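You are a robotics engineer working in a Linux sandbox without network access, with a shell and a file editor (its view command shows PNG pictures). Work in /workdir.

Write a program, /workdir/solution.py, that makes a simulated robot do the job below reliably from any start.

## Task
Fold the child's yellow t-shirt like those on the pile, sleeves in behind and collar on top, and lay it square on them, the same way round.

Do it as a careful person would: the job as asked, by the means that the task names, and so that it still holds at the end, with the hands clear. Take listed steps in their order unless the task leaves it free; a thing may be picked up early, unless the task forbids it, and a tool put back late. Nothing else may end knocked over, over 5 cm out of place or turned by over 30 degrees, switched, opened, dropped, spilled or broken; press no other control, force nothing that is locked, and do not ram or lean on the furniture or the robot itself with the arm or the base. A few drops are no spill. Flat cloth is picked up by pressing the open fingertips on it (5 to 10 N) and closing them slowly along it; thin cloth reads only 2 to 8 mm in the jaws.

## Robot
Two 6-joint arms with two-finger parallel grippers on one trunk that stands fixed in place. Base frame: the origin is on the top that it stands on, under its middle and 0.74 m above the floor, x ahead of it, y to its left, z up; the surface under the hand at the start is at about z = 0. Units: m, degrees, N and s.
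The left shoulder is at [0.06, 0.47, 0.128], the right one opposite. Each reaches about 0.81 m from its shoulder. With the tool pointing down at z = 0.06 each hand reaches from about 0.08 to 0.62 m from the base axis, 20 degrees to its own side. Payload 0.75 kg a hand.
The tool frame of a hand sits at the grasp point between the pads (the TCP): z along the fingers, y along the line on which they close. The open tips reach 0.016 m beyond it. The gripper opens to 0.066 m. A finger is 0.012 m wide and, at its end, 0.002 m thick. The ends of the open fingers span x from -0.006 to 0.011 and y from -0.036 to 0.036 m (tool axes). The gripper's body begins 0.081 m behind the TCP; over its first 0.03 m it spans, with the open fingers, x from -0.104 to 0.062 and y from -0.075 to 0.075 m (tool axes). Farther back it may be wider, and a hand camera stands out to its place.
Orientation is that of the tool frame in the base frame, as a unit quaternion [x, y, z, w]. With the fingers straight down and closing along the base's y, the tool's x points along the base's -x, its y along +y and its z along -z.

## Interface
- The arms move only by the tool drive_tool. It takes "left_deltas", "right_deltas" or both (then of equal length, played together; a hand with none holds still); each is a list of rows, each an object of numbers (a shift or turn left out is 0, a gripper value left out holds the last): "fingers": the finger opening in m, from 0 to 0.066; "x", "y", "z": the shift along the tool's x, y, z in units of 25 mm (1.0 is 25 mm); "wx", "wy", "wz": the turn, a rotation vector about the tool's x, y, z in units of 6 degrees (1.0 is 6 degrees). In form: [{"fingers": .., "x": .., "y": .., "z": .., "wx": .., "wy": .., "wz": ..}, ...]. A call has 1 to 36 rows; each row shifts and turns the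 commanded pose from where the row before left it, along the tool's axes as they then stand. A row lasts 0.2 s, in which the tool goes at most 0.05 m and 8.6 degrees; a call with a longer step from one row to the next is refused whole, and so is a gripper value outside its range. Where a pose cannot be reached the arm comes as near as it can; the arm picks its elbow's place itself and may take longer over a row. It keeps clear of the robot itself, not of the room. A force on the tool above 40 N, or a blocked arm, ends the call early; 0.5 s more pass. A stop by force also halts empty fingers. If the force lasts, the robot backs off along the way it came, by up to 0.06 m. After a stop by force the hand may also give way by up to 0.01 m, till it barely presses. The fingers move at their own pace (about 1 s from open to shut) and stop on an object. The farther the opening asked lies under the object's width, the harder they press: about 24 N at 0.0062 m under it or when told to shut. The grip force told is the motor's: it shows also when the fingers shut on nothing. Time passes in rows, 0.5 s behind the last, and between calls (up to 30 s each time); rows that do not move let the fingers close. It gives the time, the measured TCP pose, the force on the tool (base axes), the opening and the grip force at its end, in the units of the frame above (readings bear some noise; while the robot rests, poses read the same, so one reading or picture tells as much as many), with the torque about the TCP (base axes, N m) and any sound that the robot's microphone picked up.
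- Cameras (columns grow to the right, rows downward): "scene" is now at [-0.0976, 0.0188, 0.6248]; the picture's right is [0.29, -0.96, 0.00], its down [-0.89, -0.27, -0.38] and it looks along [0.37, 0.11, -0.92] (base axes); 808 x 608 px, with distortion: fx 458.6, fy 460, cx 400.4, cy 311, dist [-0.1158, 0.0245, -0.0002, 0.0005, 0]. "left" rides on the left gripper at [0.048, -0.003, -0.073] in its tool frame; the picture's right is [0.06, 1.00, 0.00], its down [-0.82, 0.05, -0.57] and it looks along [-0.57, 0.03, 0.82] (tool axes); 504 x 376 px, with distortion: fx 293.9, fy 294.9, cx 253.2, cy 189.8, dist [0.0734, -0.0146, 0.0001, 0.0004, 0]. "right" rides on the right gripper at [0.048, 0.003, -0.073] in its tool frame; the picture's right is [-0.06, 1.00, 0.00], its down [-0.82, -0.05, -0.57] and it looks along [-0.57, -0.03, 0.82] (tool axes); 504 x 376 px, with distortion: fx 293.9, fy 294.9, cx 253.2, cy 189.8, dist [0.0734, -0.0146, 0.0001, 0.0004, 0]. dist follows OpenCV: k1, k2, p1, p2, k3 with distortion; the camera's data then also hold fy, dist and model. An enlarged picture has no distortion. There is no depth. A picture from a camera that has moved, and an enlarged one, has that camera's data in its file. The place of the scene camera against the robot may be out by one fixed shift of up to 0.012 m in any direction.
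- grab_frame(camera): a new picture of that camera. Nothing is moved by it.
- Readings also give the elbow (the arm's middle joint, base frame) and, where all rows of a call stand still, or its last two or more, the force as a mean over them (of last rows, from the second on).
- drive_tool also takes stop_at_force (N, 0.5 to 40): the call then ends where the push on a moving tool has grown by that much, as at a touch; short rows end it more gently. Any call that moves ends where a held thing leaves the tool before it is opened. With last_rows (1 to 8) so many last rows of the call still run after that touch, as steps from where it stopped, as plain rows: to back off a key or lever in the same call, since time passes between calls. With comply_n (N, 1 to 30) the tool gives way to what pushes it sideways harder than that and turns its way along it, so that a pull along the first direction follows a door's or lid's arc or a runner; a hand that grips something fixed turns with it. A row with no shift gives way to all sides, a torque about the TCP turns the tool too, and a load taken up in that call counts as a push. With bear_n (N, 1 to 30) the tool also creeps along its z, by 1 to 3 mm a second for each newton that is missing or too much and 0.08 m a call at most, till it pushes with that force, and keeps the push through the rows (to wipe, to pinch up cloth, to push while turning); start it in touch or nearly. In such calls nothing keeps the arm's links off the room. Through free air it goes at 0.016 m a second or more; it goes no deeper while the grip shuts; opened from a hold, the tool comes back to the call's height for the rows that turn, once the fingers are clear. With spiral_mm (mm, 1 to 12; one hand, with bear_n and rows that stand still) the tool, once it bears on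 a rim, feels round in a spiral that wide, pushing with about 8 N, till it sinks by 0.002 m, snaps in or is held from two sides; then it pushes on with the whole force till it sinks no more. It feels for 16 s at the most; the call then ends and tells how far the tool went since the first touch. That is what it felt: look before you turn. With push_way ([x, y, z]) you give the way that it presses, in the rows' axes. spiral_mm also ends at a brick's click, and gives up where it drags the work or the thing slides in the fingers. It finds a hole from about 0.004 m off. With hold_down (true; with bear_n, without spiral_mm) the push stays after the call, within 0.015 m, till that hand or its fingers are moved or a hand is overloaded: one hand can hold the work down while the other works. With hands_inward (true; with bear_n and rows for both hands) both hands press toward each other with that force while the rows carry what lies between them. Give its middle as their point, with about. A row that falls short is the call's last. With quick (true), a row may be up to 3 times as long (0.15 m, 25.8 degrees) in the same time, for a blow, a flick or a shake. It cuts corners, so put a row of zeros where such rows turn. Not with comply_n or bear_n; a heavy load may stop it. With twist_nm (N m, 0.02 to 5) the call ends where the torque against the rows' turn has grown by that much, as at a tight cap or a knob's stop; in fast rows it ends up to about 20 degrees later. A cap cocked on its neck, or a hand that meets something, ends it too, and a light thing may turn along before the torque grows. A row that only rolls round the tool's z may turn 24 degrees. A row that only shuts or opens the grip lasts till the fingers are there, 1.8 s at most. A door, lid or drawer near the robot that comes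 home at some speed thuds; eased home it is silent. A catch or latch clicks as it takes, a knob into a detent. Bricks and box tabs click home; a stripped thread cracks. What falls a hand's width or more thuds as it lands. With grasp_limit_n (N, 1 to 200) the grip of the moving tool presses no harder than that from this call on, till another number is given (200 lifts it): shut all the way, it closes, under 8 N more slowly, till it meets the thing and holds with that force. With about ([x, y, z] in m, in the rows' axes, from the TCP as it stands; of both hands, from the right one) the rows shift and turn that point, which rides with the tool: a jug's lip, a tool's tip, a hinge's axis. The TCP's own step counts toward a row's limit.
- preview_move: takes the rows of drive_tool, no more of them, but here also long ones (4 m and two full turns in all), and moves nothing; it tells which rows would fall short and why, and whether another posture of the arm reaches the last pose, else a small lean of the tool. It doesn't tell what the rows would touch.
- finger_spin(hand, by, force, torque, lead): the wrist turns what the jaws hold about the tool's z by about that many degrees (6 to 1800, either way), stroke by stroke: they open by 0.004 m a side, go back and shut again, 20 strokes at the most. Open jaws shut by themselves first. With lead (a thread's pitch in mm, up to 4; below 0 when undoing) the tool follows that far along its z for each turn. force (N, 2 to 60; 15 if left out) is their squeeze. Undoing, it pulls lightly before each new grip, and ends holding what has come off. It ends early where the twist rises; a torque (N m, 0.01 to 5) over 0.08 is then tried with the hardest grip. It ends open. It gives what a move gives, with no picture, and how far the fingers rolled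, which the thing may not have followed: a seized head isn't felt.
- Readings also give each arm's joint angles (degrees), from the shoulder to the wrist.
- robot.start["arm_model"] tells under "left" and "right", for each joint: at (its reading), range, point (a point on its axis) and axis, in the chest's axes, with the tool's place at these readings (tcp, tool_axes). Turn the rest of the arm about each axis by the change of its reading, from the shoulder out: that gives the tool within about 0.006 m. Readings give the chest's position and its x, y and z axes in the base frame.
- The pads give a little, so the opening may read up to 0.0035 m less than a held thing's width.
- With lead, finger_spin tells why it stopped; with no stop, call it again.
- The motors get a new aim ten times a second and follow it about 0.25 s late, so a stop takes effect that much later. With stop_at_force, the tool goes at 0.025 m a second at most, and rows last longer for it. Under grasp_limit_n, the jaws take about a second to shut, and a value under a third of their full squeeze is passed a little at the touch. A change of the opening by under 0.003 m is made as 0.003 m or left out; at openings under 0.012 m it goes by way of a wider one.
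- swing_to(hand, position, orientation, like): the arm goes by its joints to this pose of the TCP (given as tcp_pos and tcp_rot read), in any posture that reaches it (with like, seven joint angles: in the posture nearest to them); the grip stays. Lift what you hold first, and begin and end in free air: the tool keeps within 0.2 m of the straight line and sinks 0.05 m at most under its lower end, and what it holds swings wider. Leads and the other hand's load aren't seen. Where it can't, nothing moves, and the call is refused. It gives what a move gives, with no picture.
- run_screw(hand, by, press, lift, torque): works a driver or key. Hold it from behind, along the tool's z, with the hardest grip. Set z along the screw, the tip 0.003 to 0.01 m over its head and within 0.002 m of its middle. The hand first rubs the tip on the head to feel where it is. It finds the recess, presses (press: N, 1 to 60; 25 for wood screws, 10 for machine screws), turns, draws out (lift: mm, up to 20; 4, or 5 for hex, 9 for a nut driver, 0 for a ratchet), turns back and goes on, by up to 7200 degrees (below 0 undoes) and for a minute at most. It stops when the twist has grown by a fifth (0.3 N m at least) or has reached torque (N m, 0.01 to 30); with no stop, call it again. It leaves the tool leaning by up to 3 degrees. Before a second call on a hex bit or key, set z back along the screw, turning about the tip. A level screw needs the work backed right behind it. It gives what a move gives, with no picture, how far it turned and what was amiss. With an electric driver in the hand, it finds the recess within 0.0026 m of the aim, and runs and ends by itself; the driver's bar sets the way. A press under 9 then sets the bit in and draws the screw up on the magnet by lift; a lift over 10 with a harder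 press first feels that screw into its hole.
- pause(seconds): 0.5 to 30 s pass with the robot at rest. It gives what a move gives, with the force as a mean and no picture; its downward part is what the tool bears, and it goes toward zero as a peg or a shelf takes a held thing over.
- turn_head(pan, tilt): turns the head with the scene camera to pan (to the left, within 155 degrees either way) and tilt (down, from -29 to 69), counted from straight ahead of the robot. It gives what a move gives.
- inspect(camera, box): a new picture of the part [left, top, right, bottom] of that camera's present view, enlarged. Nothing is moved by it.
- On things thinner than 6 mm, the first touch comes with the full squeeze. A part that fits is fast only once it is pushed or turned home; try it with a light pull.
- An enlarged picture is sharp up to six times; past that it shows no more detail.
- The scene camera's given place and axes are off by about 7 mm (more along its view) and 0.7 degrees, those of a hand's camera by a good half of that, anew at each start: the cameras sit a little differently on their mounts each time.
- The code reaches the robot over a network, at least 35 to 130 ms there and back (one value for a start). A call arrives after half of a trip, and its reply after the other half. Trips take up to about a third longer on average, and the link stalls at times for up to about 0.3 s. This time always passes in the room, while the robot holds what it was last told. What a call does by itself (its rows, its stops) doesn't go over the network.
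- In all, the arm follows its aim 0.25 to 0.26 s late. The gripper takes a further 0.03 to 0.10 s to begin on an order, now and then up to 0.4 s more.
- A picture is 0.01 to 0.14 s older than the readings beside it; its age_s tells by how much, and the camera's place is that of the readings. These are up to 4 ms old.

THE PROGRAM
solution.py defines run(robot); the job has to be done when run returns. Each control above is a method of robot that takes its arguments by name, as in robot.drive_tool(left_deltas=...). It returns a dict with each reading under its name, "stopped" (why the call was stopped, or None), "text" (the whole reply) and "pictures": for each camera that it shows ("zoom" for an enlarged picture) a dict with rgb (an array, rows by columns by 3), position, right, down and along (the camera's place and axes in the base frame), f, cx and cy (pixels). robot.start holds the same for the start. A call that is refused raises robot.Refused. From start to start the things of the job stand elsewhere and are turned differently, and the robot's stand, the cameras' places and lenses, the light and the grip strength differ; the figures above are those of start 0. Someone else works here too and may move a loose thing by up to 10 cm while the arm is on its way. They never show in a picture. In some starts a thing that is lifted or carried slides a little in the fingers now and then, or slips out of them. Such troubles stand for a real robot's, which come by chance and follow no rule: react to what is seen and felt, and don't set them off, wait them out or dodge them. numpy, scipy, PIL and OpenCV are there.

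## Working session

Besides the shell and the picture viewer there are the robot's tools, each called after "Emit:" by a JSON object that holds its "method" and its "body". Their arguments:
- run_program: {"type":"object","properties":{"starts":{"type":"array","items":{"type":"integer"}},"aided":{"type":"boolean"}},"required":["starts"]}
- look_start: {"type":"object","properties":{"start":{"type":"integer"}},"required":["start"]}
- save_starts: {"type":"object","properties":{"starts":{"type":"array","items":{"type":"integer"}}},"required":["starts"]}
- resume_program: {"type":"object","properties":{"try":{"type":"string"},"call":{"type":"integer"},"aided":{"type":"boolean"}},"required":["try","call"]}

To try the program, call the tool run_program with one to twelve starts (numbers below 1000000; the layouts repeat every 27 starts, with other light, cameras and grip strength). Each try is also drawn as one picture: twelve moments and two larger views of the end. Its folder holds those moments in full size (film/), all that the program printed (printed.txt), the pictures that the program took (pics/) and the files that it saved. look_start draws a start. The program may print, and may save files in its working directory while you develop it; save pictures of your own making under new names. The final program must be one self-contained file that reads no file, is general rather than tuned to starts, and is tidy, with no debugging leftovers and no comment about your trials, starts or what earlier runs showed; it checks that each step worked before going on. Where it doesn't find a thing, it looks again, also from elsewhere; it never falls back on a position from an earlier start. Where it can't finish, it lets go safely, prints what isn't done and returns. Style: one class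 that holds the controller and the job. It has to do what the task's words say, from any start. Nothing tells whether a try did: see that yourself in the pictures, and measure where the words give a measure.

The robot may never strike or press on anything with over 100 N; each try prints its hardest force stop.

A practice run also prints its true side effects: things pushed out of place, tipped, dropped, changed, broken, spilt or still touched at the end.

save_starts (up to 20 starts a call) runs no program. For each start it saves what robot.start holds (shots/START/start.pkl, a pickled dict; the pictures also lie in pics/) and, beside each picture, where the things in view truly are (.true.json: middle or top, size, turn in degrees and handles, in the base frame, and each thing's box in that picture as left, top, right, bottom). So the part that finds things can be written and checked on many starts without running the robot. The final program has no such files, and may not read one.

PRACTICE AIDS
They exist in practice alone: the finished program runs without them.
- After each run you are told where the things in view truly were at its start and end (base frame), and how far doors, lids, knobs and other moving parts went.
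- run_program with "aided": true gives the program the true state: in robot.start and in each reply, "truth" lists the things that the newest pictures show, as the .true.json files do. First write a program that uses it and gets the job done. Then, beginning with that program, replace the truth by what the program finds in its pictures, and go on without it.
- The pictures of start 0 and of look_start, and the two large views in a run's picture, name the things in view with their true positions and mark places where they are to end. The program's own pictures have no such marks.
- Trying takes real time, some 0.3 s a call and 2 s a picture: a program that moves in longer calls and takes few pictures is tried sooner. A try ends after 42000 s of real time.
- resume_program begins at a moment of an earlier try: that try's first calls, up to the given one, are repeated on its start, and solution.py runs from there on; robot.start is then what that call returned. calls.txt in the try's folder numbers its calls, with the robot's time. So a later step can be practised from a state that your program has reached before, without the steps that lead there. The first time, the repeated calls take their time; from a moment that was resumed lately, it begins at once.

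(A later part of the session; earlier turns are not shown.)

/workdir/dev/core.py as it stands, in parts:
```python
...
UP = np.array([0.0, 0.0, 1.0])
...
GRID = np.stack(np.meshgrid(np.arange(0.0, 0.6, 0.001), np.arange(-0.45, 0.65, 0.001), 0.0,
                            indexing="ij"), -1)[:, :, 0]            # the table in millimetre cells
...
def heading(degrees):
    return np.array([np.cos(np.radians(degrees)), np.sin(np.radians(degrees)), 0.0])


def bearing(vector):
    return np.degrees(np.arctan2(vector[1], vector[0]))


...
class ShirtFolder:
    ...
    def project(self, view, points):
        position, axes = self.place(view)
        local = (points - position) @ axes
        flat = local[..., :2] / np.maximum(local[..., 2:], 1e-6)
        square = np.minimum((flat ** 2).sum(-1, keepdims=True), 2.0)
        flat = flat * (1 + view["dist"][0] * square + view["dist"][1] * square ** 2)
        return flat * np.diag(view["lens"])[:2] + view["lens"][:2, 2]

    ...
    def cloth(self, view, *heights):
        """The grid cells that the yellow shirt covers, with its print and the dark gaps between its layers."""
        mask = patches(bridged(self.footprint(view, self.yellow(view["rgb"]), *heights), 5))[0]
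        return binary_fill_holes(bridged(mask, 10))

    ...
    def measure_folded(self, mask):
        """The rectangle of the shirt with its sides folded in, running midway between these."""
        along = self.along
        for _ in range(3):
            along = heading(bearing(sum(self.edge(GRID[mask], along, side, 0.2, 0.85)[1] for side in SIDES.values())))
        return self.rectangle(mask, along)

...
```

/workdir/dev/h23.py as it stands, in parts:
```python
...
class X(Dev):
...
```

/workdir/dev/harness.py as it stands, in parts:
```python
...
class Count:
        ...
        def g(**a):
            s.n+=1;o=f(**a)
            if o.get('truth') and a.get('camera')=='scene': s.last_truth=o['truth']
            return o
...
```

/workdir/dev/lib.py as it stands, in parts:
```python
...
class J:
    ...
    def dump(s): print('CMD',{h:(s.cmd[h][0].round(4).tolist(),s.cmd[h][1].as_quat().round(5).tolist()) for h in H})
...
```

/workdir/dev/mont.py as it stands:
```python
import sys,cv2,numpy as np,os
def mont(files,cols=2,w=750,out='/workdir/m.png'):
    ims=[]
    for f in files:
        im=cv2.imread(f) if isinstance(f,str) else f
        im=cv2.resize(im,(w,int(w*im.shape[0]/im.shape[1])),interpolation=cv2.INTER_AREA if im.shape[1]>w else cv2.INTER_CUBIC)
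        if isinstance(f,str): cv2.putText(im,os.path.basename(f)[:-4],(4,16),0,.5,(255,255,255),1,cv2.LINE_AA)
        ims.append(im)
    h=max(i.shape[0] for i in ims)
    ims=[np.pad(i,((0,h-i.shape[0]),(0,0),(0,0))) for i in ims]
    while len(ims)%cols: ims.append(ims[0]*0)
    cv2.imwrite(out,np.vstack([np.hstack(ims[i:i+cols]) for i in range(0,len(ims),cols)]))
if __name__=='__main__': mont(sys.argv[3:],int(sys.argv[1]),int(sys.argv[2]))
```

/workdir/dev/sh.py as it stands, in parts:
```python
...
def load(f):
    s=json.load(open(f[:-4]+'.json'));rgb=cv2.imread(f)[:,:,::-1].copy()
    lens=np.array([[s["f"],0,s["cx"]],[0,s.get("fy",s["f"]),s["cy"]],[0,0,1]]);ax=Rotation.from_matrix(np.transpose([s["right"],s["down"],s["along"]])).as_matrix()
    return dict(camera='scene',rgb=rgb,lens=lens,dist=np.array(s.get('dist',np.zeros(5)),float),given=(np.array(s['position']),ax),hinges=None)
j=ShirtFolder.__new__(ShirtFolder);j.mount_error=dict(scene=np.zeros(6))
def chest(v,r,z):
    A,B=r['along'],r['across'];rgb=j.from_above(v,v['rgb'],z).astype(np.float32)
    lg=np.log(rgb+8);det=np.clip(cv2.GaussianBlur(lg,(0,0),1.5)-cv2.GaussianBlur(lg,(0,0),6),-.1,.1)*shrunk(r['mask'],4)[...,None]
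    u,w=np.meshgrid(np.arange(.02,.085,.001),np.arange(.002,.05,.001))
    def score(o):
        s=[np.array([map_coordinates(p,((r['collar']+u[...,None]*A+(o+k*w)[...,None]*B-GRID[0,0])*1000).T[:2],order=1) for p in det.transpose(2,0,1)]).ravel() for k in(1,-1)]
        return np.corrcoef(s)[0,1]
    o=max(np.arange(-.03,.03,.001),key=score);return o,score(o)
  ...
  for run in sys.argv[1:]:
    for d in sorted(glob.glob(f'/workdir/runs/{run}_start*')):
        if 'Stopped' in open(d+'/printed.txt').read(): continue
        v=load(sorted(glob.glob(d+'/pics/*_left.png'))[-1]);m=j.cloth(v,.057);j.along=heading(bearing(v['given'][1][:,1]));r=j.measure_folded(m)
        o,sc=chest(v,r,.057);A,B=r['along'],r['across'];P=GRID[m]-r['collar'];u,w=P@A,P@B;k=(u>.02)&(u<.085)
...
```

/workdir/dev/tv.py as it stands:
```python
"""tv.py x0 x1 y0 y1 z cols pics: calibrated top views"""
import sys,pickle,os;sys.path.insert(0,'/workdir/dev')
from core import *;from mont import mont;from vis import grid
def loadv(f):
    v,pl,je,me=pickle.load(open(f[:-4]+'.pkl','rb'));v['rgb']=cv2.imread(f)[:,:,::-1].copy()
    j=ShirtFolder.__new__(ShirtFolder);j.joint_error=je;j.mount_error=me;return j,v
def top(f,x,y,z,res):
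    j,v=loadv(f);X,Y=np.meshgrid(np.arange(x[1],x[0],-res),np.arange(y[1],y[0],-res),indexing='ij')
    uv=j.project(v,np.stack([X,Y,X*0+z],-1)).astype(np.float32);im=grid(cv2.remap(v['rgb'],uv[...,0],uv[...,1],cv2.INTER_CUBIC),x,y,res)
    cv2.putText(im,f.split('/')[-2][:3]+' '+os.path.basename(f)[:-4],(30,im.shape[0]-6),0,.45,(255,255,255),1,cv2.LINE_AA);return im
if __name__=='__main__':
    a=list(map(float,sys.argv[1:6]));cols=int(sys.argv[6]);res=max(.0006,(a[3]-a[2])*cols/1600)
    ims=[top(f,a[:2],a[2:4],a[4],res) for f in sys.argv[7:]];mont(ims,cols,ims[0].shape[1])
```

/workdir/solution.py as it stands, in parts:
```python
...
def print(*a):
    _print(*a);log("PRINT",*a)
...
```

View /workdir/m.png

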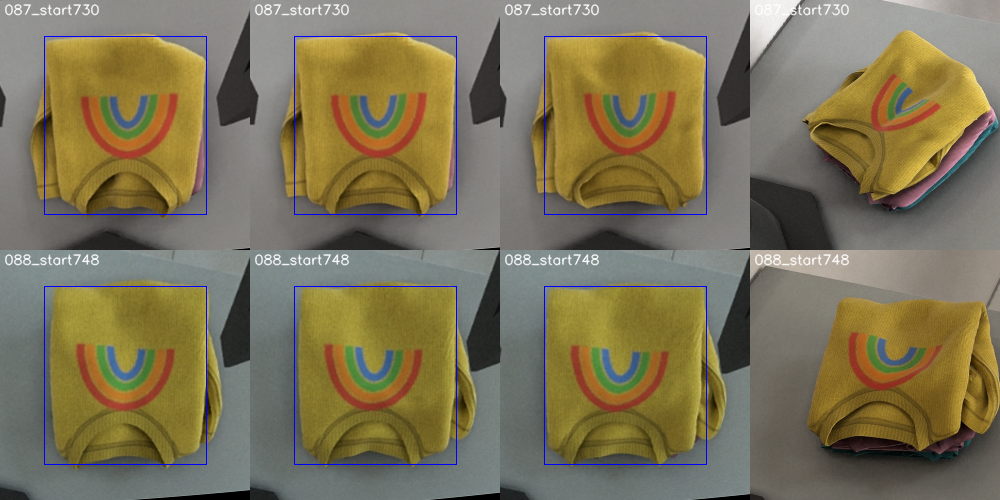

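```bash
cd /workdir/dev && cp core.py ../solution.py && cat sh.py; echo ----; cat pair.py; echo ----; cat > sh3.py <<'E'
from sh import *
R=[]
for run in sys.argv[1:]:
    for d in sorted(glob.glob(f'/workdir/runs/{run}_start*')):
        if 'Stopped' in open(d+'/printed.txt').read(): continue
        v=load(sorted(glob.glob(d+'/pics/*_left.png'))[-1]);m=j.cloth(v,.053);j.along=heading(bearing(v['given'][1][:,1]));r=j.measure_folded(m)
        P=GRID[m]-r['centre'];u,w=P@r['along'],P@r['across'];a=w[np.argmin(u)];o=(a-w)*np.copysign(1,a)>.05;b=w[o][np.argmin(u[o])]
        R.append((round(abs(a-b)*1e3),round((a+b)*500),d.split('/')[-1].replace('start','')))
R.sort();print(len(R),R)
E
python3 sh3.py 053 064 065 074 079 080 081 083 086
```

```text
import sys,glob,json,os;sys.path.insert(0,'/workdir/dev')
from core import *;from mont import mont
def load(f):
    s=json.load(open(f[:-4]+'.json'));rgb=cv2.imread(f)[:,:,::-1].copy()
    lens=np.array([[s["f"],0,s["cx"]],[0,s.get("fy",s["f"]),s["cy"]],[0,0,1]]);ax=Rotation.from_matrix(np.transpose([s["right"],s["down"],s["along"]])).as_matrix()
    return dict(camera='scene',rgb=rgb,lens=lens,dist=np.array(s.get('dist',np.zeros(5)),float),given=(np.array(s['position']),ax),hinges=None)
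j=ShirtFolder.__new__(ShirtFolder);j.mount_error=dict(scene=np.zeros(6))
def chest(v,r,z):
    A,B=r['along'],r['across'];rgb=j.from_above(v,v['rgb'],z).astype(np.float32)
    lg=np.log(rgb+8);det=np.clip(cv2.GaussianBlur(lg,(0,0),1.5)-cv2.GaussianBlur(lg,(0,0),6),-.1,.1)*shrunk(r['mask'],4)[...,None]
    u,w=np.meshgrid(np.arange(.02,.085,.001),np.arange(.002,.05,.001))
    def score(o):
        s=[np.array([map_coordinates(p,((r['collar']+u[...,None]*A+(o+k*w)[...,None]*B-GRID[0,0])*1000).T[:2],order=1) for p in det.transpose(2,0,1)]).ravel() for k in(1,-1)]
        return np.corrcoef(s)[0,1]
    o=max(np.arange(-.03,.03,.001),key=score);return o,score(o)
if __name__=='__main__':
  R=[]
  for run in sys.argv[1:]:
    for d in sorted(glob.glob(f'/workdir/runs/{run}_start*')):
        if 'Stopped' in open(d+'/printed.txt').read(): continue
        v=load(sorted(glob.glob(d+'/pics/*_left.png'))[-1]);m=j.cloth(v,.057);j.along=heading(bearing(v['given'][1][:,1]));r=j.measure_folded(m)
        o,sc=chest(v,r,.057);A,B=r['along'],r['across'];P=GRID[m]-r['collar'];u,w=P@A,P@B;k=(u>.02)&(u<.085)
        l,rr=w[k].max()-o,o-w[k].min()
        g=(115-np.arange(230))*.001;uv=j.project(v,r['centre']+.057*UP+g[:,None,None]*A+g[None,:,None]*B).astype(np.float32)
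        im=cv2.remap(np.ascontiguousarray(v['rgb'][:,:,::-1]),uv[...,0],uv[...,1],cv2.INTER_CUBIC);x=int(round(115-o*1e3));cv2.line(im,(x,120),(x,190),(255,0,0))
        cv2.putText(im,f"{d.split('/')[-1].replace('start','')} {l*1e3:.0f}/{rr*1e3:.0f} s{sc:.2f}",(2,12),0,.42,(255,255,255),1,cv2.LINE_AA);R.append(((l-rr)*1e3,sc,im,l*1e3,rr*1e3))
  R.sort(key=lambda r:-abs(r[0]));print(len(R),np.round([r[0] for r in R]).astype(int),'min score',min(r[1] for r in R),np.mean([r[0] for r in R]),np.median([r[3:] for r in R],0))
  mont([r[2] for r in R[:21]],7,230)
----
import sys,glob,cv2,os,ast
sys.path.insert(0,'/workdir/dev')
from tv import *
from mont import mont
def truth(d,tag): return [ast.literal_eval(l.split(' ',2)[2]) for l in open(d+'/log.txt') if l.startswith('TRUTH '+tag)]
def last(d,p): return sorted(glob.glob(d+f'/p*_{p}.png'),key=lambda f:int(os.path.basename(f)[1:].split('_')[0]))[-1]
ims=[]
for s in sys.argv[2:]:
    d='/workdir/runs/'+s.replace('_','_start')
    T=[t for t in truth(d,'end') if 'pink' in t['name']][0]
    j,v=loadv(last(d,'evaluate_l'));A=heading(T['yaw']-90);B=np.cross(UP,A);c=np.array(T['centre'])*LEVEL
    g=(135-np.arange(270))*.001;P=c+g[:,None,None]*A+g[None,:,None]*B+.057*UP;uv=j.project(v,P).astype(np.float32)
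    a=cv2.remap(np.ascontiguousarray(v['rgb'][:,:,::-1]),uv[...,0],uv[...,1],cv2.INTER_CUBIC);cv2.rectangle(a,(135-81,135-89),(135+81,135+89),(255,0,0))
    b=cv2.imread(last(d,'evaluate_z'));h,w=b.shape[:2];b=cv2.resize(b[int(h*.1):int(h*.9),int(w*.2):int(w*.8)],(270,270),interpolation=cv2.INTER_AREA)
    im=np.hstack([a,b]);cv2.putText(im,s,(4,16),0,.5,(255,255,255),1,cv2.LINE_AA);ims.append(im)
mont(ims,int(sys.argv[1]),540)
----
53 [(57, -4, '074_743'), (60, -1, '064_717'), (61, -17, '065_732'), (61, 3, '053_77'), (67, 5, '053_104'), (69, 2, '065_733'), (69, 9, '065_740'), (70, -2, '074_747'), (70, 4, '074_752'), (71, -16, '083_732'), (73, 0, '064_719'), (73, 2, '064_725'), (74, -17, '065_730'), (75, 3, '064_26'), (75, 7, '081_50'), (76, 2, '079_743'), (77, 3, '065_737'), (77, 14, '065_739'), (79, -6, '080_747'), (80, 13, '053_131'), (81, -3, '053_42'), (81, -2, '053_69'), (83, 4, '064_721'), (83, 5, '086_104'), (83, 11, '053_128'), (84, -10, '074_744'), (85, -8, '053_71'), (85, 5, '074_749'), (85, 7, '064_723'), (85, 8, '074_745'), (86, -4, '074_746'), (86, 7, '065_731'), (86, 14, '064_726'), (87, -3, '074_751'), (87, 1, '064_718'), (87, 8, '064_727'), (88, 5, '074_742'), (89, -3, '074_750'), (89, 0, '064_724'), (89, 3, '074_741'), (89, 7, '053_44'), (89, 8, '053_101'), (90, 11, '064_720'), (90, 16, '074_748'), (91, 0, '065_736'), (92, 1, '065_734'), (93, 5, '064_722'), (95, -7, '065_738'), (95, 5, '053_47'), (95, 10, '053_74'), (96, -7, '053_50'), (97, 1, '065_729'), (104, -3, '065_735')]
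```

```bash
cd /workdir/dev && cat > sh4.py <<'E'
from sh import *
R=[]
for run in sys.argv[1:]:
    for d in sorted(glob.glob(f'/workdir/runs/{run}_start*')):
        if 'Stopped' in open(d+'/printed.txt').read(): continue
        v=load(sorted(glob.glob(d+'/pics/*_left.png'))[-1]);m=j.cloth(v,.053);j.along=heading(bearing(v['given'][1][:,1]));r=j.measure_folded(m)
        P=GRID[m]-r['centre'];u,w=P@r['along'],P@r['across'];a=w[np.argmin(u)];o=(a-w)*np.copysign(1,a)>.05;b=w[o][np.argmin(u[o])]
        A,B=r['along'],r['across'];g=(105-np.arange(210))*.001;gu=(5-np.arange(110))*.001;uv=j.project(v,r['centre']+.053*UP+gu[:,None,None]*A+g[None,:,None]*B).astype(np.float32)
        im=cv2.remap(np.ascontiguousarray(v['rgb'][:,:,::-1]),uv[...,0],uv[...,1],cv2.INTER_CUBIC)
        cv2.putText(im,f"{d.split('/')[-1].replace('start','')} {abs(a-b)*1e3:.0f} {(a+b)*500:.0f}",(2,12),0,.42,(255,255,255),1,cv2.LINE_AA)
        R.append((abs(a-b),im))
R.sort(key=lambda r:r[0]);mont([r[1] for r in R],7,210)
E
python3 sh4.py 053 064 065 074
```

```text
(no output)
```

View /workdir/m.png

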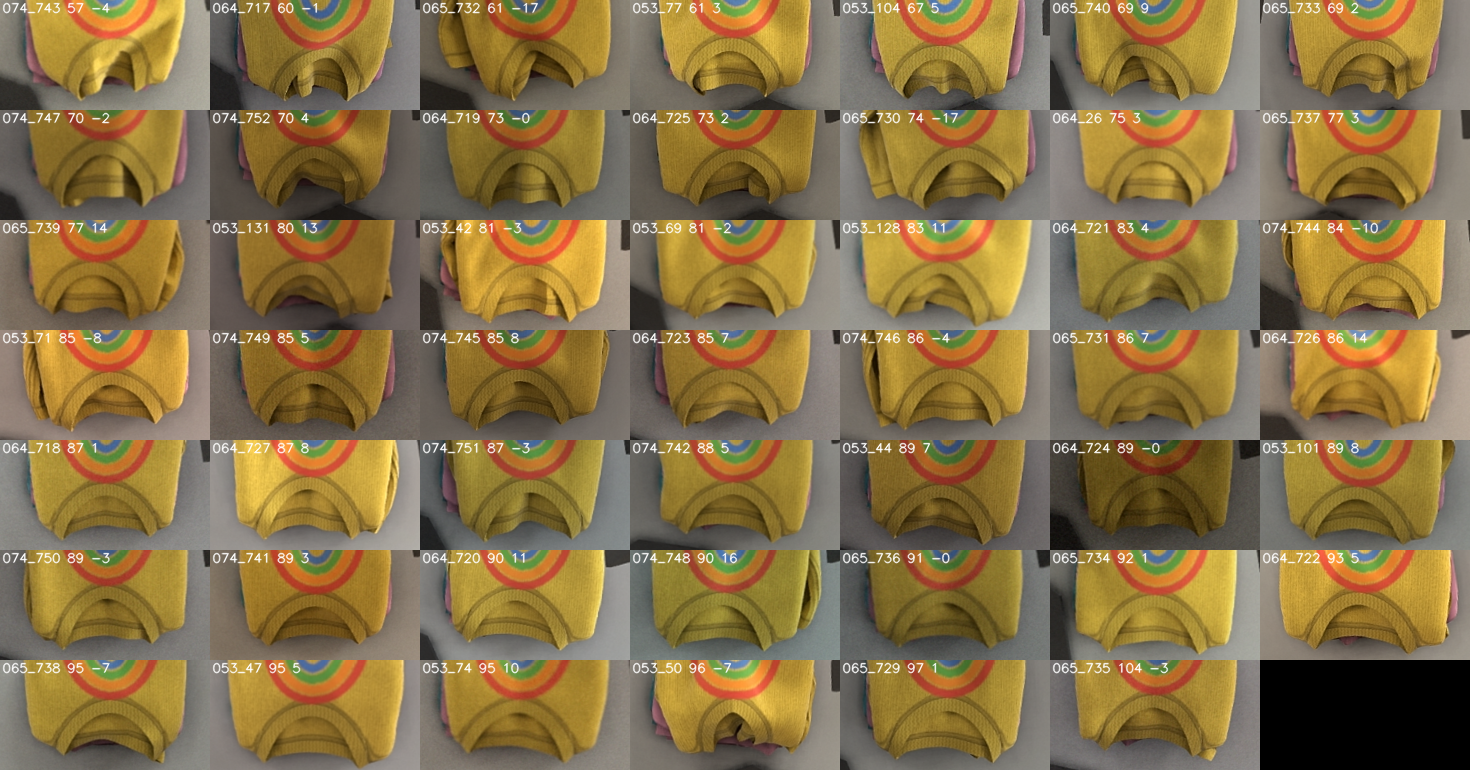

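```bash
cd /workdir/dev && ls *.py | tr '\n' ' '; echo; for r in $(ls ../runs | cut -d_ -f1 | sort -u | tail -50); do n=$(ls -d ../runs/${r}_start* | wc -l); l=$(grep -l "TRUTH end" ../runs/${r}_start*/log.txt 2>/dev/null | wc -l); [ $n -gt 3 ] && echo -n "$r:$n/$l "; done; echo; cat q.py
```

```text
a1.py a2.py a3.py asym.py asym2.py ba.py base.py bord.py cal.py cm.py core.py core_016.py core_017.py core_018.py core_022.py core_023.py core_024.py core_025.py core_026.py core_044.py core_050.py core_052.py core_053.py core_064.py core_065.py core_074.py core_old.py crop.py d15.py e2.py e3.py e4.py e5.py e6.py e7.py e8.py edges.py edit1.py elb.py elb2.py f1.py f2.py f3.py fit2.py fit3.py g1.py h1.py h10.py h11.py h12.py h13.py h14.py h15.py h16.py h17.py h18.py h19.py h2.py h20.py h21.py h22.py h23.py h3.py h4.py h5.py h6.py h7.py h8.py h9.py hang.py harness.py hb.py hg2.py k3.py kin.py land.py land2.py lib.py marg.py mk.py mont.py nb.py pair.py perr.py pl.py q.py r1.py r2.py r3.py r4.py recal.py reg.py rep.py seq.py sh.py sh2.py sh3.py sh4.py side.py sl.py st.py t1.py t10.py t11.py t12.py t2.py t3.py t4.py t5.py t6.py t7.py t8.py t9.py tab.py tv.py un.py vis.py wid.py 
044:12/12 048:12/12 049:12/12 050:12/12 051:12/12 052:12/0 053:12/12 064:12/0 065:12/0 074:12/0 
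"""q.py runs..: neatness figures from the overhead picture"""
import sys,glob,re,ast
from tv import *
def pick(d,pat,i):
    f=sorted(glob.glob(f'{d}/p*_{pat}.png'),key=lambda f:int(os.path.basename(f)[1:].split('_')[0]));return f[i] if f and -len(f)<=i<len(f) else None
def truth(d,tag): return [ast.literal_eval(l.split(' ',2)[2]) for l in open(d+'/log.txt') if l.startswith('TRUTH '+tag)]
for run in sys.argv[1:]:
  for d in sorted(glob.glob(f'/workdir/runs/{run}_start*'),key=lambda d:int(d.split('start')[-1])):
    f=pick(d,'evaluate_l',0);L=open(d+'/log.txt').read()
    if not f: print(run,d.split('start')[-1],'FAIL',re.findall('PRINT (.*)',L));continue
    E=truth(d,'end');T=[t for t in E if 'pink' in t['name']][0];Y=[t for t in E if 'yellow' in t['name']][0]
    j,v=loadv(f);A=heading(T['yaw']-90);B=np.cross(UP,A);c=np.array(T['centre'])*LEVEL
    g=(np.arange(300)-150)*.001;P=c+g[:,None,None]*A+g[None,:,None]*B+.057*UP;uv=j.project(v,P).astype(np.float32)
    m=cv2.remap(j.yellow(v['rgb']).astype(np.uint8)*255,uv[...,0],uv[...,1],cv2.INTER_LINEAR)>127;m=binary_fill_holes(patches(m)[0])
    p=np.argwhere(m)-150;(_,sz,an)=cv2.minAreaRect(p.astype(np.float32));an=(an+45)%90-45
    u0,u1=p[:,0].min(),p[:,0].max();w=[int(np.ptp(p[p[:,0]==u,1])) for u in(u0+35,(u0+u1)//2,u1-18)]
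    nk=((np.array(Y['neck'])-c)@B)*1e3-(p[:,1].min()+p[:,1].max())/2
    ops=re.findall(r' take_pack .* op ([\d.]+)',L)
    print(run,d.split('start')[-1],f"rect {max(sz):.0f}x{min(sz):.0f} ang {an:.0f} fill {m.sum()/sz[0]/sz[1]:.2f} w {w} edges u {u0+89},{u1-89} v {p[:,1].min()+81},{p[:,1].max()-81} neck {nk:.0f} top {Y['top_z']*1e3:.0f} op {'>'.join(ops[:2])} |",re.sub(r"['{} ]|SCOOP_","",L.split('\n')[0])[:60],'BACKOUT'*L.count('BACKOUT'),'>>'*L.count('>>'))
```

```bash
cd /workdir/dev && ls ../runs/074_start748/pics | grep png | tr '\n' ' '; cat > zs.py <<'E'
import sys,glob,cv2
from mont import mont
ims=[]
for r in sys.argv[2:]:
    d='/workdir/runs/'+r.replace('_','_start')
    for f in sorted(glob.glob(d+'/pics/*_zoom.png'))[-int(sys.argv[1]):]:
        im=cv2.resize(cv2.imread(f),(320,240),interpolation=cv2.INTER_AREA);cv2.putText(im,r+' '+f.split('/')[-1][:3],(4,14),0,.45,(255,255,255),1,cv2.LINE_AA);ims.append(im)
mont(ims,5,320)
E
python3 zs.py 10 074_748 065_730
```

```text
000_left.png 000_right.png 000_scene.png 003_scene.png 004_zoom.png 005_zoom.png 007_left.png 010_left.png 014_left.png 016_left.png 018_left.png 021_left.png 023_left.png 028_right.png 030_right.png 034_right.png 036_right.png 038_right.png 041_right.png 043_right.png 047_scene.png 048_scene.png 049_zoom.png 050_scene.png 051_zoom.png 053_left.png 055_scene.png 056_zoom.png 062_scene.png 067_zoom.png 069_zoom.png 080_scene.png 081_zoom.png 082_scene.png 083_zoom.png 089_scene.png 096_zoom.png 098_zoom.png 109_scene.png 110_zoom.png 111_scene.png 112_zoom.png 117_scene.png 121_zoom.png 129_scene.png 130_zoom.png 131_scene.png 132_zoom.png 135_scene.png 142_scene.png 143_zoom.png 146_scene.png 148_zoom.png 150_zoom.png 152_zoom.png 159_scene.png 161_left.png 
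```

View /workdir/m.png

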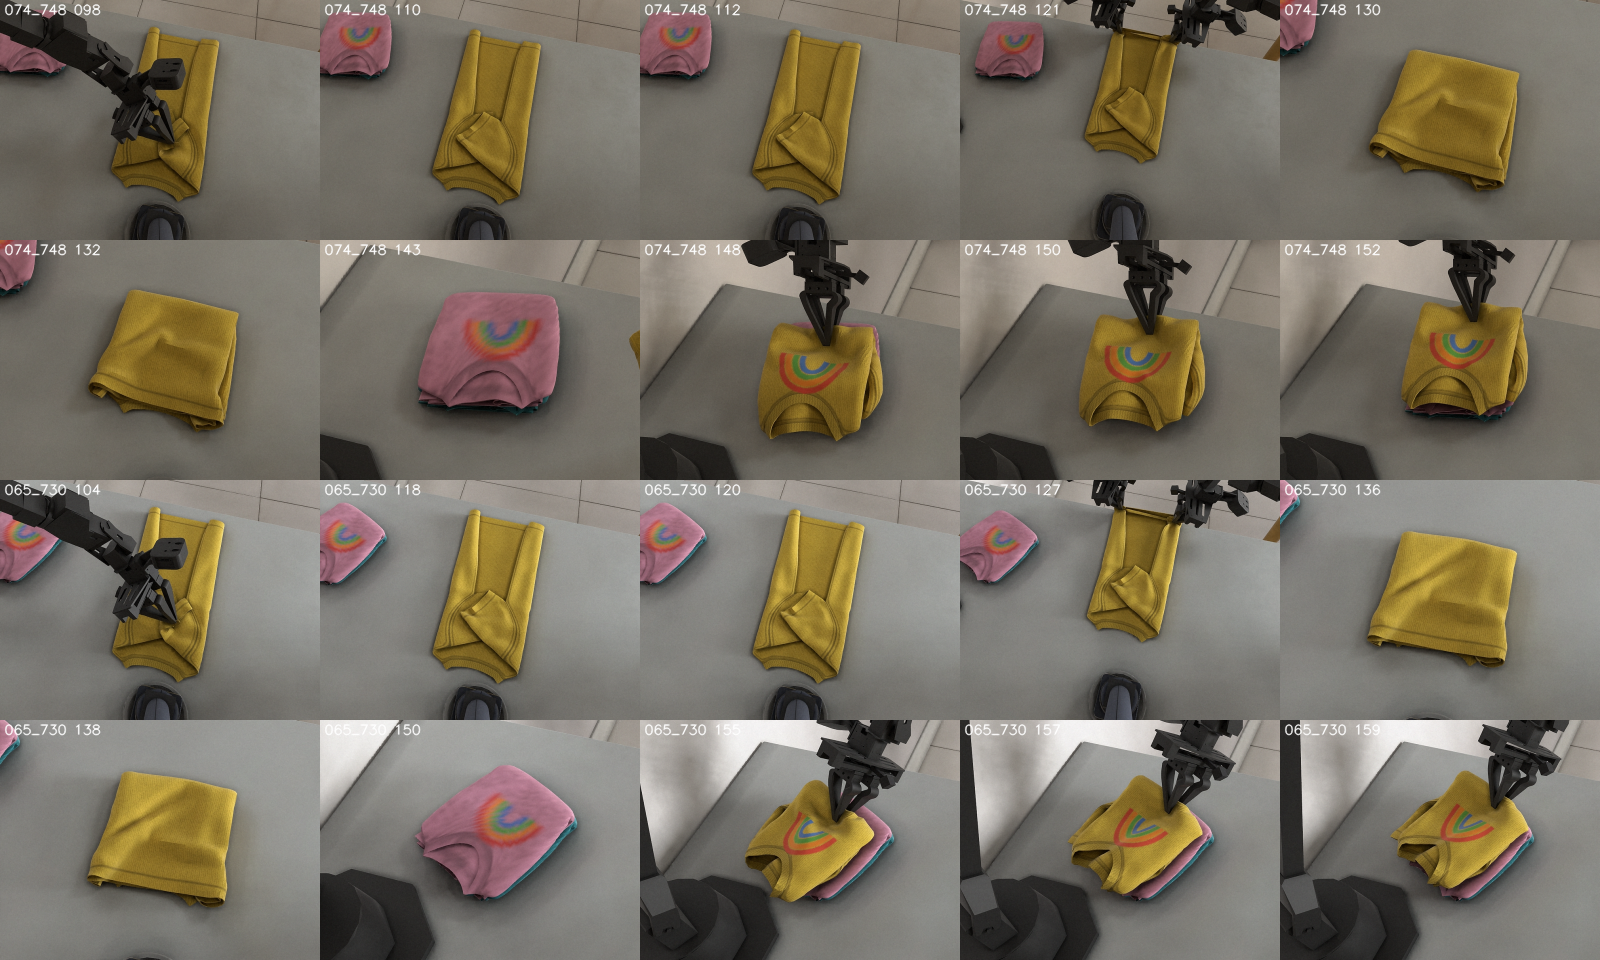

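```bash
cd /workdir/dev && cat reg.py | head -40; cat tv.py; grep -E "TRUTH|FOLDED|OVER|CHECKP" ../runs/053_start42/log.txt | cut -c1-330; for r in 044 050 052 053 064 065 074; do echo $r $(grep -E "^(HEM_OFFSET|LAYING_SKEW|DRAG|FOLD_ALL|SCOOP)" core_$r.py | sed 's/#.*//' | tr -s ' ' | tr '\n' ';'); done
```

```text
import sys,glob,re,ast,subprocess
from tv import *
out=subprocess.run(['python3','q.py']+sys.argv[1:],capture_output=True,text=True).stdout.strip().split('\n');R=[]
for l in out:
    run,st=l.split()[:2];L=open(f'/workdir/runs/{run}_start{st}/log.txt').read()
    u0,u1,v0,v1=map(int,re.search(r'edges u (\S+),(\S+) v (\S+),(\S+)',l).groups());ang=int(re.search(r'ang (\S+)',l)[1])
    vec=lambda s:np.array(s.split(),float)
    m=re.findall(r'PILE .* ang=(\S+) \[(.*)\]',L)[-1];A=heading(float(m[0]));B=np.cross(UP,A);c=vec(m[1])
    hs=[vec(x) for x in re.findall(r' (?:lay_packe|draw_into) l \S+ \S+ \[(.*?)\]',L.split(' release l')[-2])];h=hs[-1]
    ln=float(re.findall(r'FOLDED length=(\S+)',L)[-1])*1e3
    T=[ast.literal_eval(x.split(' ',2)[2]) for x in L.split('\n') if x.startswith('TRUTH end') and 'pink' in x][0];e=c-np.array(T['centre'])*1e3
    R.append([(u0+u1)/2,u0,u1,(h-c)@A,(v0+v1)/2,(h-c)@B,(h-hs[0])@A,ang,e@A,e@B,ln]);print(run,st,np.round(R[-1]).astype(int),l.split('|')[1])
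R=np.array(R);print('mean',R.mean(0).round(1));print('sd',R.std(0).round(1))
print('mid-hand',(R[:,0]-R[:,3]).mean(),(R[:,0]-R[:,3]).std(),'far-hand',(R[:,2]-R[:,3]).mean(),(R[:,2]-R[:,3]).std(),'v-hand',(R[:,4]-R[:,5]).mean(),(R[:,4]-R[:,5]).std())
print('grip: lateral vs vision, vs truth corners, truth neck | shirt minus hand (true frame), ang');G=[]
for l,r in zip(out,R):
    run,st=l.split()[:2];L=open(f'/workdir/runs/{run}_start{st}/log.txt').read()
    m=re.findall(r'FOLDED .* collar=\[(.*?)\] end=\[(.*?)\] ang=(\S+)',L)[-1];B=heading(float(m[2])+90);e=vec(m[1])
    h=vec(re.findall(r' shut l \S+ \S+ \[(.*?)\]',L)[-1])
    T=[ast.literal_eval(x.split(' ',2)[2]) for x in L.split('\n') if x.startswith('TRUTH f')][-1]
    G.append([(h-e)@B,(h-np.mean(T['corners'],0)*1e3)@B,(h-np.array(T['centre'])*1e3)@B,(h-np.array(T['neck'])*1e3)@B,r[4]-r[5]-r[9],r[7],r[5]])
G=np.array(G);print(G.mean(0).round(1),G.std(0).round(1));print(np.corrcoef(G.T).round(2))
X=np.c_[np.ones(len(G)),G[:,6]];k=np.linalg.lstsq(X,G[:,5],rcond=None)[0];print(k,(G[:,5]-X@k).std())
"""tv.py x0 x1 y0 y1 z cols pics: calibrated top views"""
import sys,pickle,os;sys.path.insert(0,'/workdir/dev')
from core import *;from mont import mont;from vis import grid
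def loadv(f):
    v,pl,je,me=pickle.load(open(f[:-4]+'.pkl','rb'));v['rgb']=cv2.imread(f)[:,:,::-1].copy()
    j=ShirtFolder.__new__(ShirtFolder);j.joint_error=je;j.mount_error=me;return j,v
def top(f,x,y,z,res):
    j,v=loadv(f);X,Y=np.meshgrid(np.arange(x[1],x[0],-res),np.arange(y[1],y[0],-res),indexing='ij')
    uv=j.project(v,np.stack([X,Y,X*0+z],-1)).astype(np.float32);im=grid(cv2.remap(v['rgb'],uv[...,0],uv[...,1],cv2.INTER_CUBIC),x,y,res)
    cv2.putText(im,f.split('/')[-2][:3]+' '+os.path.basename(f)[:-4],(30,im.shape[0]-6),0,.45,(255,255,255),1,cv2.LINE_AA);return im
if __name__=='__main__':
    a=list(map(float,sys.argv[1:6]));cols=int(sys.argv[6]);res=max(.0006,(a[3]-a[2])*cols/1600)
    ims=[top(f,a[:2],a[2:4],a[4],res) for f in sys.argv[7:]];mont(ims,cols,ims[0].shape[1])
== CHECKPOINT open call 47
== CHECKPOINT one call 71
== CHECKPOINT two call 93
FOLDED length=0.3486 width=0.1560 jut=0.0121 collar=[64 16  0] end=[412  21   0] ang=0.8 L [76 76 75 77 79 81 83] R [-75 -76 -76 -77 -80 -81 -82]
TRUTH f {'name': 'yellow t-shirt', 'centre': [0.24, 0.017, 0.006], 'corners': [[0.083, 0.087, 0.005], [0.089, -0.059, 0.01], [0.42, -0.064, 0.002], [0.419, 0.101, 0.008]], 'top_z': 0.023, 'lies_open': 0.57, 'neck': [0.08, 0.016, 0.002]}
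FOLDED length=0.1869 width=0.1651 jut=0.0057 collar=[119  20   0] end=[306  20   0] ang=0.1 L [86 86 83 82 81 80 78] R [-85 -85 -81 -81 -80 -81 -80]
TRUTH f {'name': 'yellow t-shirt', 'centre': [0.231, 0.015, 0.011], 'corners': [[0.147, 0.102, 0.027], [0.154, -0.068, 0.026], [0.305, -0.064, 0.008], [0.301, 0.089, 0.02]], 'top_z': 0.036, 'lies_open': 0.29, 'neck': [0.14, 0.013, 0.002]}
== CHECKPOINT half call 110
FOLDED length=0.1869 width=0.1650 jut=0.0056 collar=[119  20   0] end=[306  21   0] ang=0.2 L [86 85 83 82 81 80 77] R [-85 -85 -81 -81 -80 -81 -81]
TRUTH f {'name': 'yellow t-shirt', 'centre': [0.231, 0.015, 0.011], 'corners': [[0.147, 0.102, 0.027], [0.154, -0.068, 0.026], [0.305, -0.064, 0.008], [0.301, 0.089, 0.02]], 'top_z': 0.036, 'lies_open': 0.29, 'neck': [0.14, 0.013, 0.002]}
OVER length=0.1959 width=0.1573 jut=0.0092 collar=[193 329   0] end=[350 446   0] ang=36.7 L [69 80 88 83 75 72 73] R [-77 -80 -82 -81 -80 -73 -58]
TRUTH f {'name': 'yellow t-shirt', 'centre': [0.286, 0.389, 0.054], 'corners': [[0.171, 0.386, 0.05], [0.261, 0.277, 0.039], [0.37, 0.365, 0.046], [0.302, 0.489, 0.058]], 'top_z': 0.075, 'lies_open': 0.29, 'neck': [0.213, 0.331, 0.042]}
TRUTH end {'name': 'yellow t-shirt', 'centre': [0.286, 0.389, 0.054], 'corners': [[0.171, 0.386, 0.05], [0.261, 0.277, 0.039], [0.37, 0.365, 0.046], [0.302, 0.489, 0.058]], 'top_z': 0.075, 'lies_open': 0.29, 'neck': [0.213, 0.331, 0.042]}
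TRUTH end {'name': 'folded pink t-shirt', 'centre': [0.267, 0.386, 0.03], 'size': [0.163, 0.178, 0.02], 'yaw': 119.0, 'tilt': 0, 'foot_top_z': [0.02, 0.04]}
TRUTH end {'name': 'folded teal t-shirt', 'centre': [0.266, 0.393, 0.01], 'size': [0.163, 0.178, 0.02], 'yaw': 117.0, 'tilt': 0, 'foot_top_z': [-0.002, 0.022]}
044 FOLD_ALLOWANCE = 0.016 ;SCOOP_TILT, SCOOP_OPENING = 25, 0.063 ;DRAG = 0.028 ;LAYING_SKEW = 2.0 ;
050 FOLD_ALLOWANCE = 0.016 ;HEM_OFFSET = 0.004 ;SCOOP_TILT, SCOOP_OPENING = 25, 0.063 ;DRAG = 0.028 ;LAYING_SKEW = 2.0 ;
052 FOLD_ALLOWANCE = 0.016 ;HEM_OFFSET = 0.004 ;SCOOP_TILT, SCOOP_OPENING = 25, 0.063 ;DRAG = 0.028 ;LAYING_SKEW = 2.0 ;
053 FOLD_ALLOWANCE = 0.016 ;HEM_OFFSET = 0.004 ;SCOOP_TILT, SCOOP_OPENING = 25, 0.063 ;DRAG = 0.028 ;LAYING_SKEW = 2.0 ;
064 FOLD_ALLOWANCE = 0.016 ;HEM_OFFSET = 0.004 ;SCOOP_TILT, SCOOP_OPENING = 25, 0.063 ;DRAG = 0.028 ;LAYING_SKEW = 2.0 ;
065 FOLD_ALLOWANCE = 0.016 ;HEM_OFFSET = 0.004 ;SCOOP_TILT, SCOOP_OPENING = 25, 0.063 ;DRAG = 0.028 ;LAYING_SKEW = 2.0 ;
074 FOLD_ALLOWANCE = 0.016 ;HEM_OFFSET = 0.004 ;SCOOP_TILT, SCOOP_OPENING = 25, 0.063 ;DRAG = 0.028 ;LAYING_SKEW = 2.0 ;
```

```bash
cd /workdir/dev && cat > sh5.py <<'E'
from sh import *
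import pickle
from multiprocessing import Pool
def ends(m,c,A,B):
    P=GRID[m]-c;u,w=P@A,P@B;a=w[np.argmin(u)];o=(a-w)*np.copysign(1,a)>.05;return a,w[o][np.argmin(u[o])]
def warp(v,c,A,B,z):
    g=(110-np.arange(220))*.001;uv=j.project(v,c+z*UP+g[:,None,None]*A+g[None,:,None]*B).astype(np.float32)
    return cv2.remap(np.ascontiguousarray(v['rgb'][:,:,::-1]),uv[...,0],uv[...,1],cv2.INTER_CUBIC)
def one(d):
    try:
        if 'Stopped' in open(d+'/printed.txt').read(): return
        v=load(sorted(glob.glob(d+'/pics/*_left.png'))[-1]);m=j.cloth(v,.053);j.along=heading(bearing(v['given'][1][:,1]));yaw=bearing(j.along);r=j.measure_folded(m)
        a,b=ends(m,r['centre'],r['along'],r['across']);o=dict(name=d.split('/')[-1].replace('start',''),off=(a+b)*500,span=abs(a-b)*1e3,yaw=yaw,fin=warp(v,r['centre'],r['along'],r['across'],.053),c=r['centre'],fw=r['width']*1e3)
        o['sym'],o['symq']=chest(v,r,.057)
        for f in sorted(glob.glob(d+'/pics/*_zoom.png'))[::-1]:
            v=load(f);m=j.cloth(v,.015)
            if 20000<m.sum()<38000 and abs(GRID[m].mean(0)[1])<.12: break
        j.along=heading(0);r=j.measure_folded(m);A,B=r['along'],r['across'];o['pk']=warp(v,r['centre'],A,B,.015);o['pkf']=f
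        m0=j.cloth(v,.003);a,b=ends(m0,r['centre'],A,B);o['poff']=(a+b)*500;o['pspan']=abs(a-b)*1e3;o['pang']=bearing(A);o['pw']=r['width']*1e3;o['pl']=r['length']*1e3;o['pc']=r['centre']
        return o
    except Exception as e: print(d,e)
if __name__=='__main__':
    D=[d for run in sys.argv[1:] for d in sorted(glob.glob(f'/workdir/runs/{run}_start*'))]
    R=[o for o in Pool(4).map(one,D) if o];pickle.dump(R,open('/tmp/sh5.pkl','wb'));print(len(R))
    K=['off','sym','span','yaw','poff','pspan','pang','pw','pl','fw'];X=np.array([[o[k] for k in K] for o in R]);X[:,1]*=1e3
    np.set_printoptions(linewidth=200,suppress=True);print(K);print(X.mean(0).round(1));print(X.std(0).round(1));print(np.corrcoef(X.T).round(2))
E
nproc; python3 sh5.py 044 048 049 050 051 052 053 064 065 074
```

```text
2
/workdir/runs/044_start432 list index out of range
/workdir/runs/044_start433 list index out of range
/workdir/runs/044_start436 list index out of range
/workdir/runs/044_start437 list index out of range
/workdir/runs/044_start440 list index out of range
/workdir/runs/044_start444 list index out of range
/workdir/runs/044_start461 list index out of range
/workdir/runs/044_start462 list index out of range
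98
['off', 'sym', 'span', 'yaw', 'poff', 'pspan', 'pang', 'pw', 'pl', 'fw']
[  1.2   0.   81.2   4.6  -1.6  98.4  -0.4 162.9 182.2 152.2]
[ 7.9  7.  11.2 17.   7.  12.9  2.6  5.5  5.1  6.6]
[[ 1.    0.74  0.04 -0.13 -0.34 -0.07 -0.09  0.13  0.16 -0.11]
 [ 0.74  1.   -0.   -0.07 -0.24 -0.03 -0.27  0.27 -0.16 -0.06]
 [ 0.04 -0.    1.    0.1   0.09 -0.01 -0.16 -0.25 -0.06  0.12]
 [-0.13 -0.07  0.1   1.   -0.13 -0.16 -0.08 -0.15 -0.02  0.01]
 [-0.34 -0.24  0.09 -0.13  1.    0.52  0.29 -0.05 -0.26  0.01]
 [-0.07 -0.03 -0.01 -0.16  0.52  1.    0.02  0.28 -0.13 -0.03]
 [-0.09 -0.27 -0.16 -0.08  0.29  0.02  1.   -0.34  0.16 -0.13]
 [ 0.13  0.27 -0.25 -0.15 -0.05  0.28 -0.34  1.   -0.09  0.35]
 [ 0.16 -0.16 -0.06 -0.02 -0.26 -0.13  0.16 -0.09  1.   -0.09]
 [-0.11 -0.06  0.12  0.01  0.01 -0.03 -0.13  0.35 -0.09  1.  ]]
```

```bash
cd /workdir/dev && cat > sh6.py <<'E'
from sh import *
import pickle
R=[o for o in pickle.load(open('/tmp/sh5.pkl','rb')) if o['span']>40 and o['fw']>130];R.sort(key=lambda o:o['off']+o['sym']*1e3);print(len(R));ims=[]
for o in R[:9]+R[-9:]:
    im=np.hstack([o['pk'],o['fin']]);cv2.putText(im,f"{o['name']} p{o['poff']:.0f} a{o['pang']:.0f} w{o['pw']:.0f} | off {o['off']:.0f} sym {o['sym']*1e3:.0f} yaw {o['yaw']:.0f}",(2,12),0,.42,(255,255,255),1,cv2.LINE_AA);ims.append(im)
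mont(ims,3,440)
E
python3 sh6.py
```

```text
98
```

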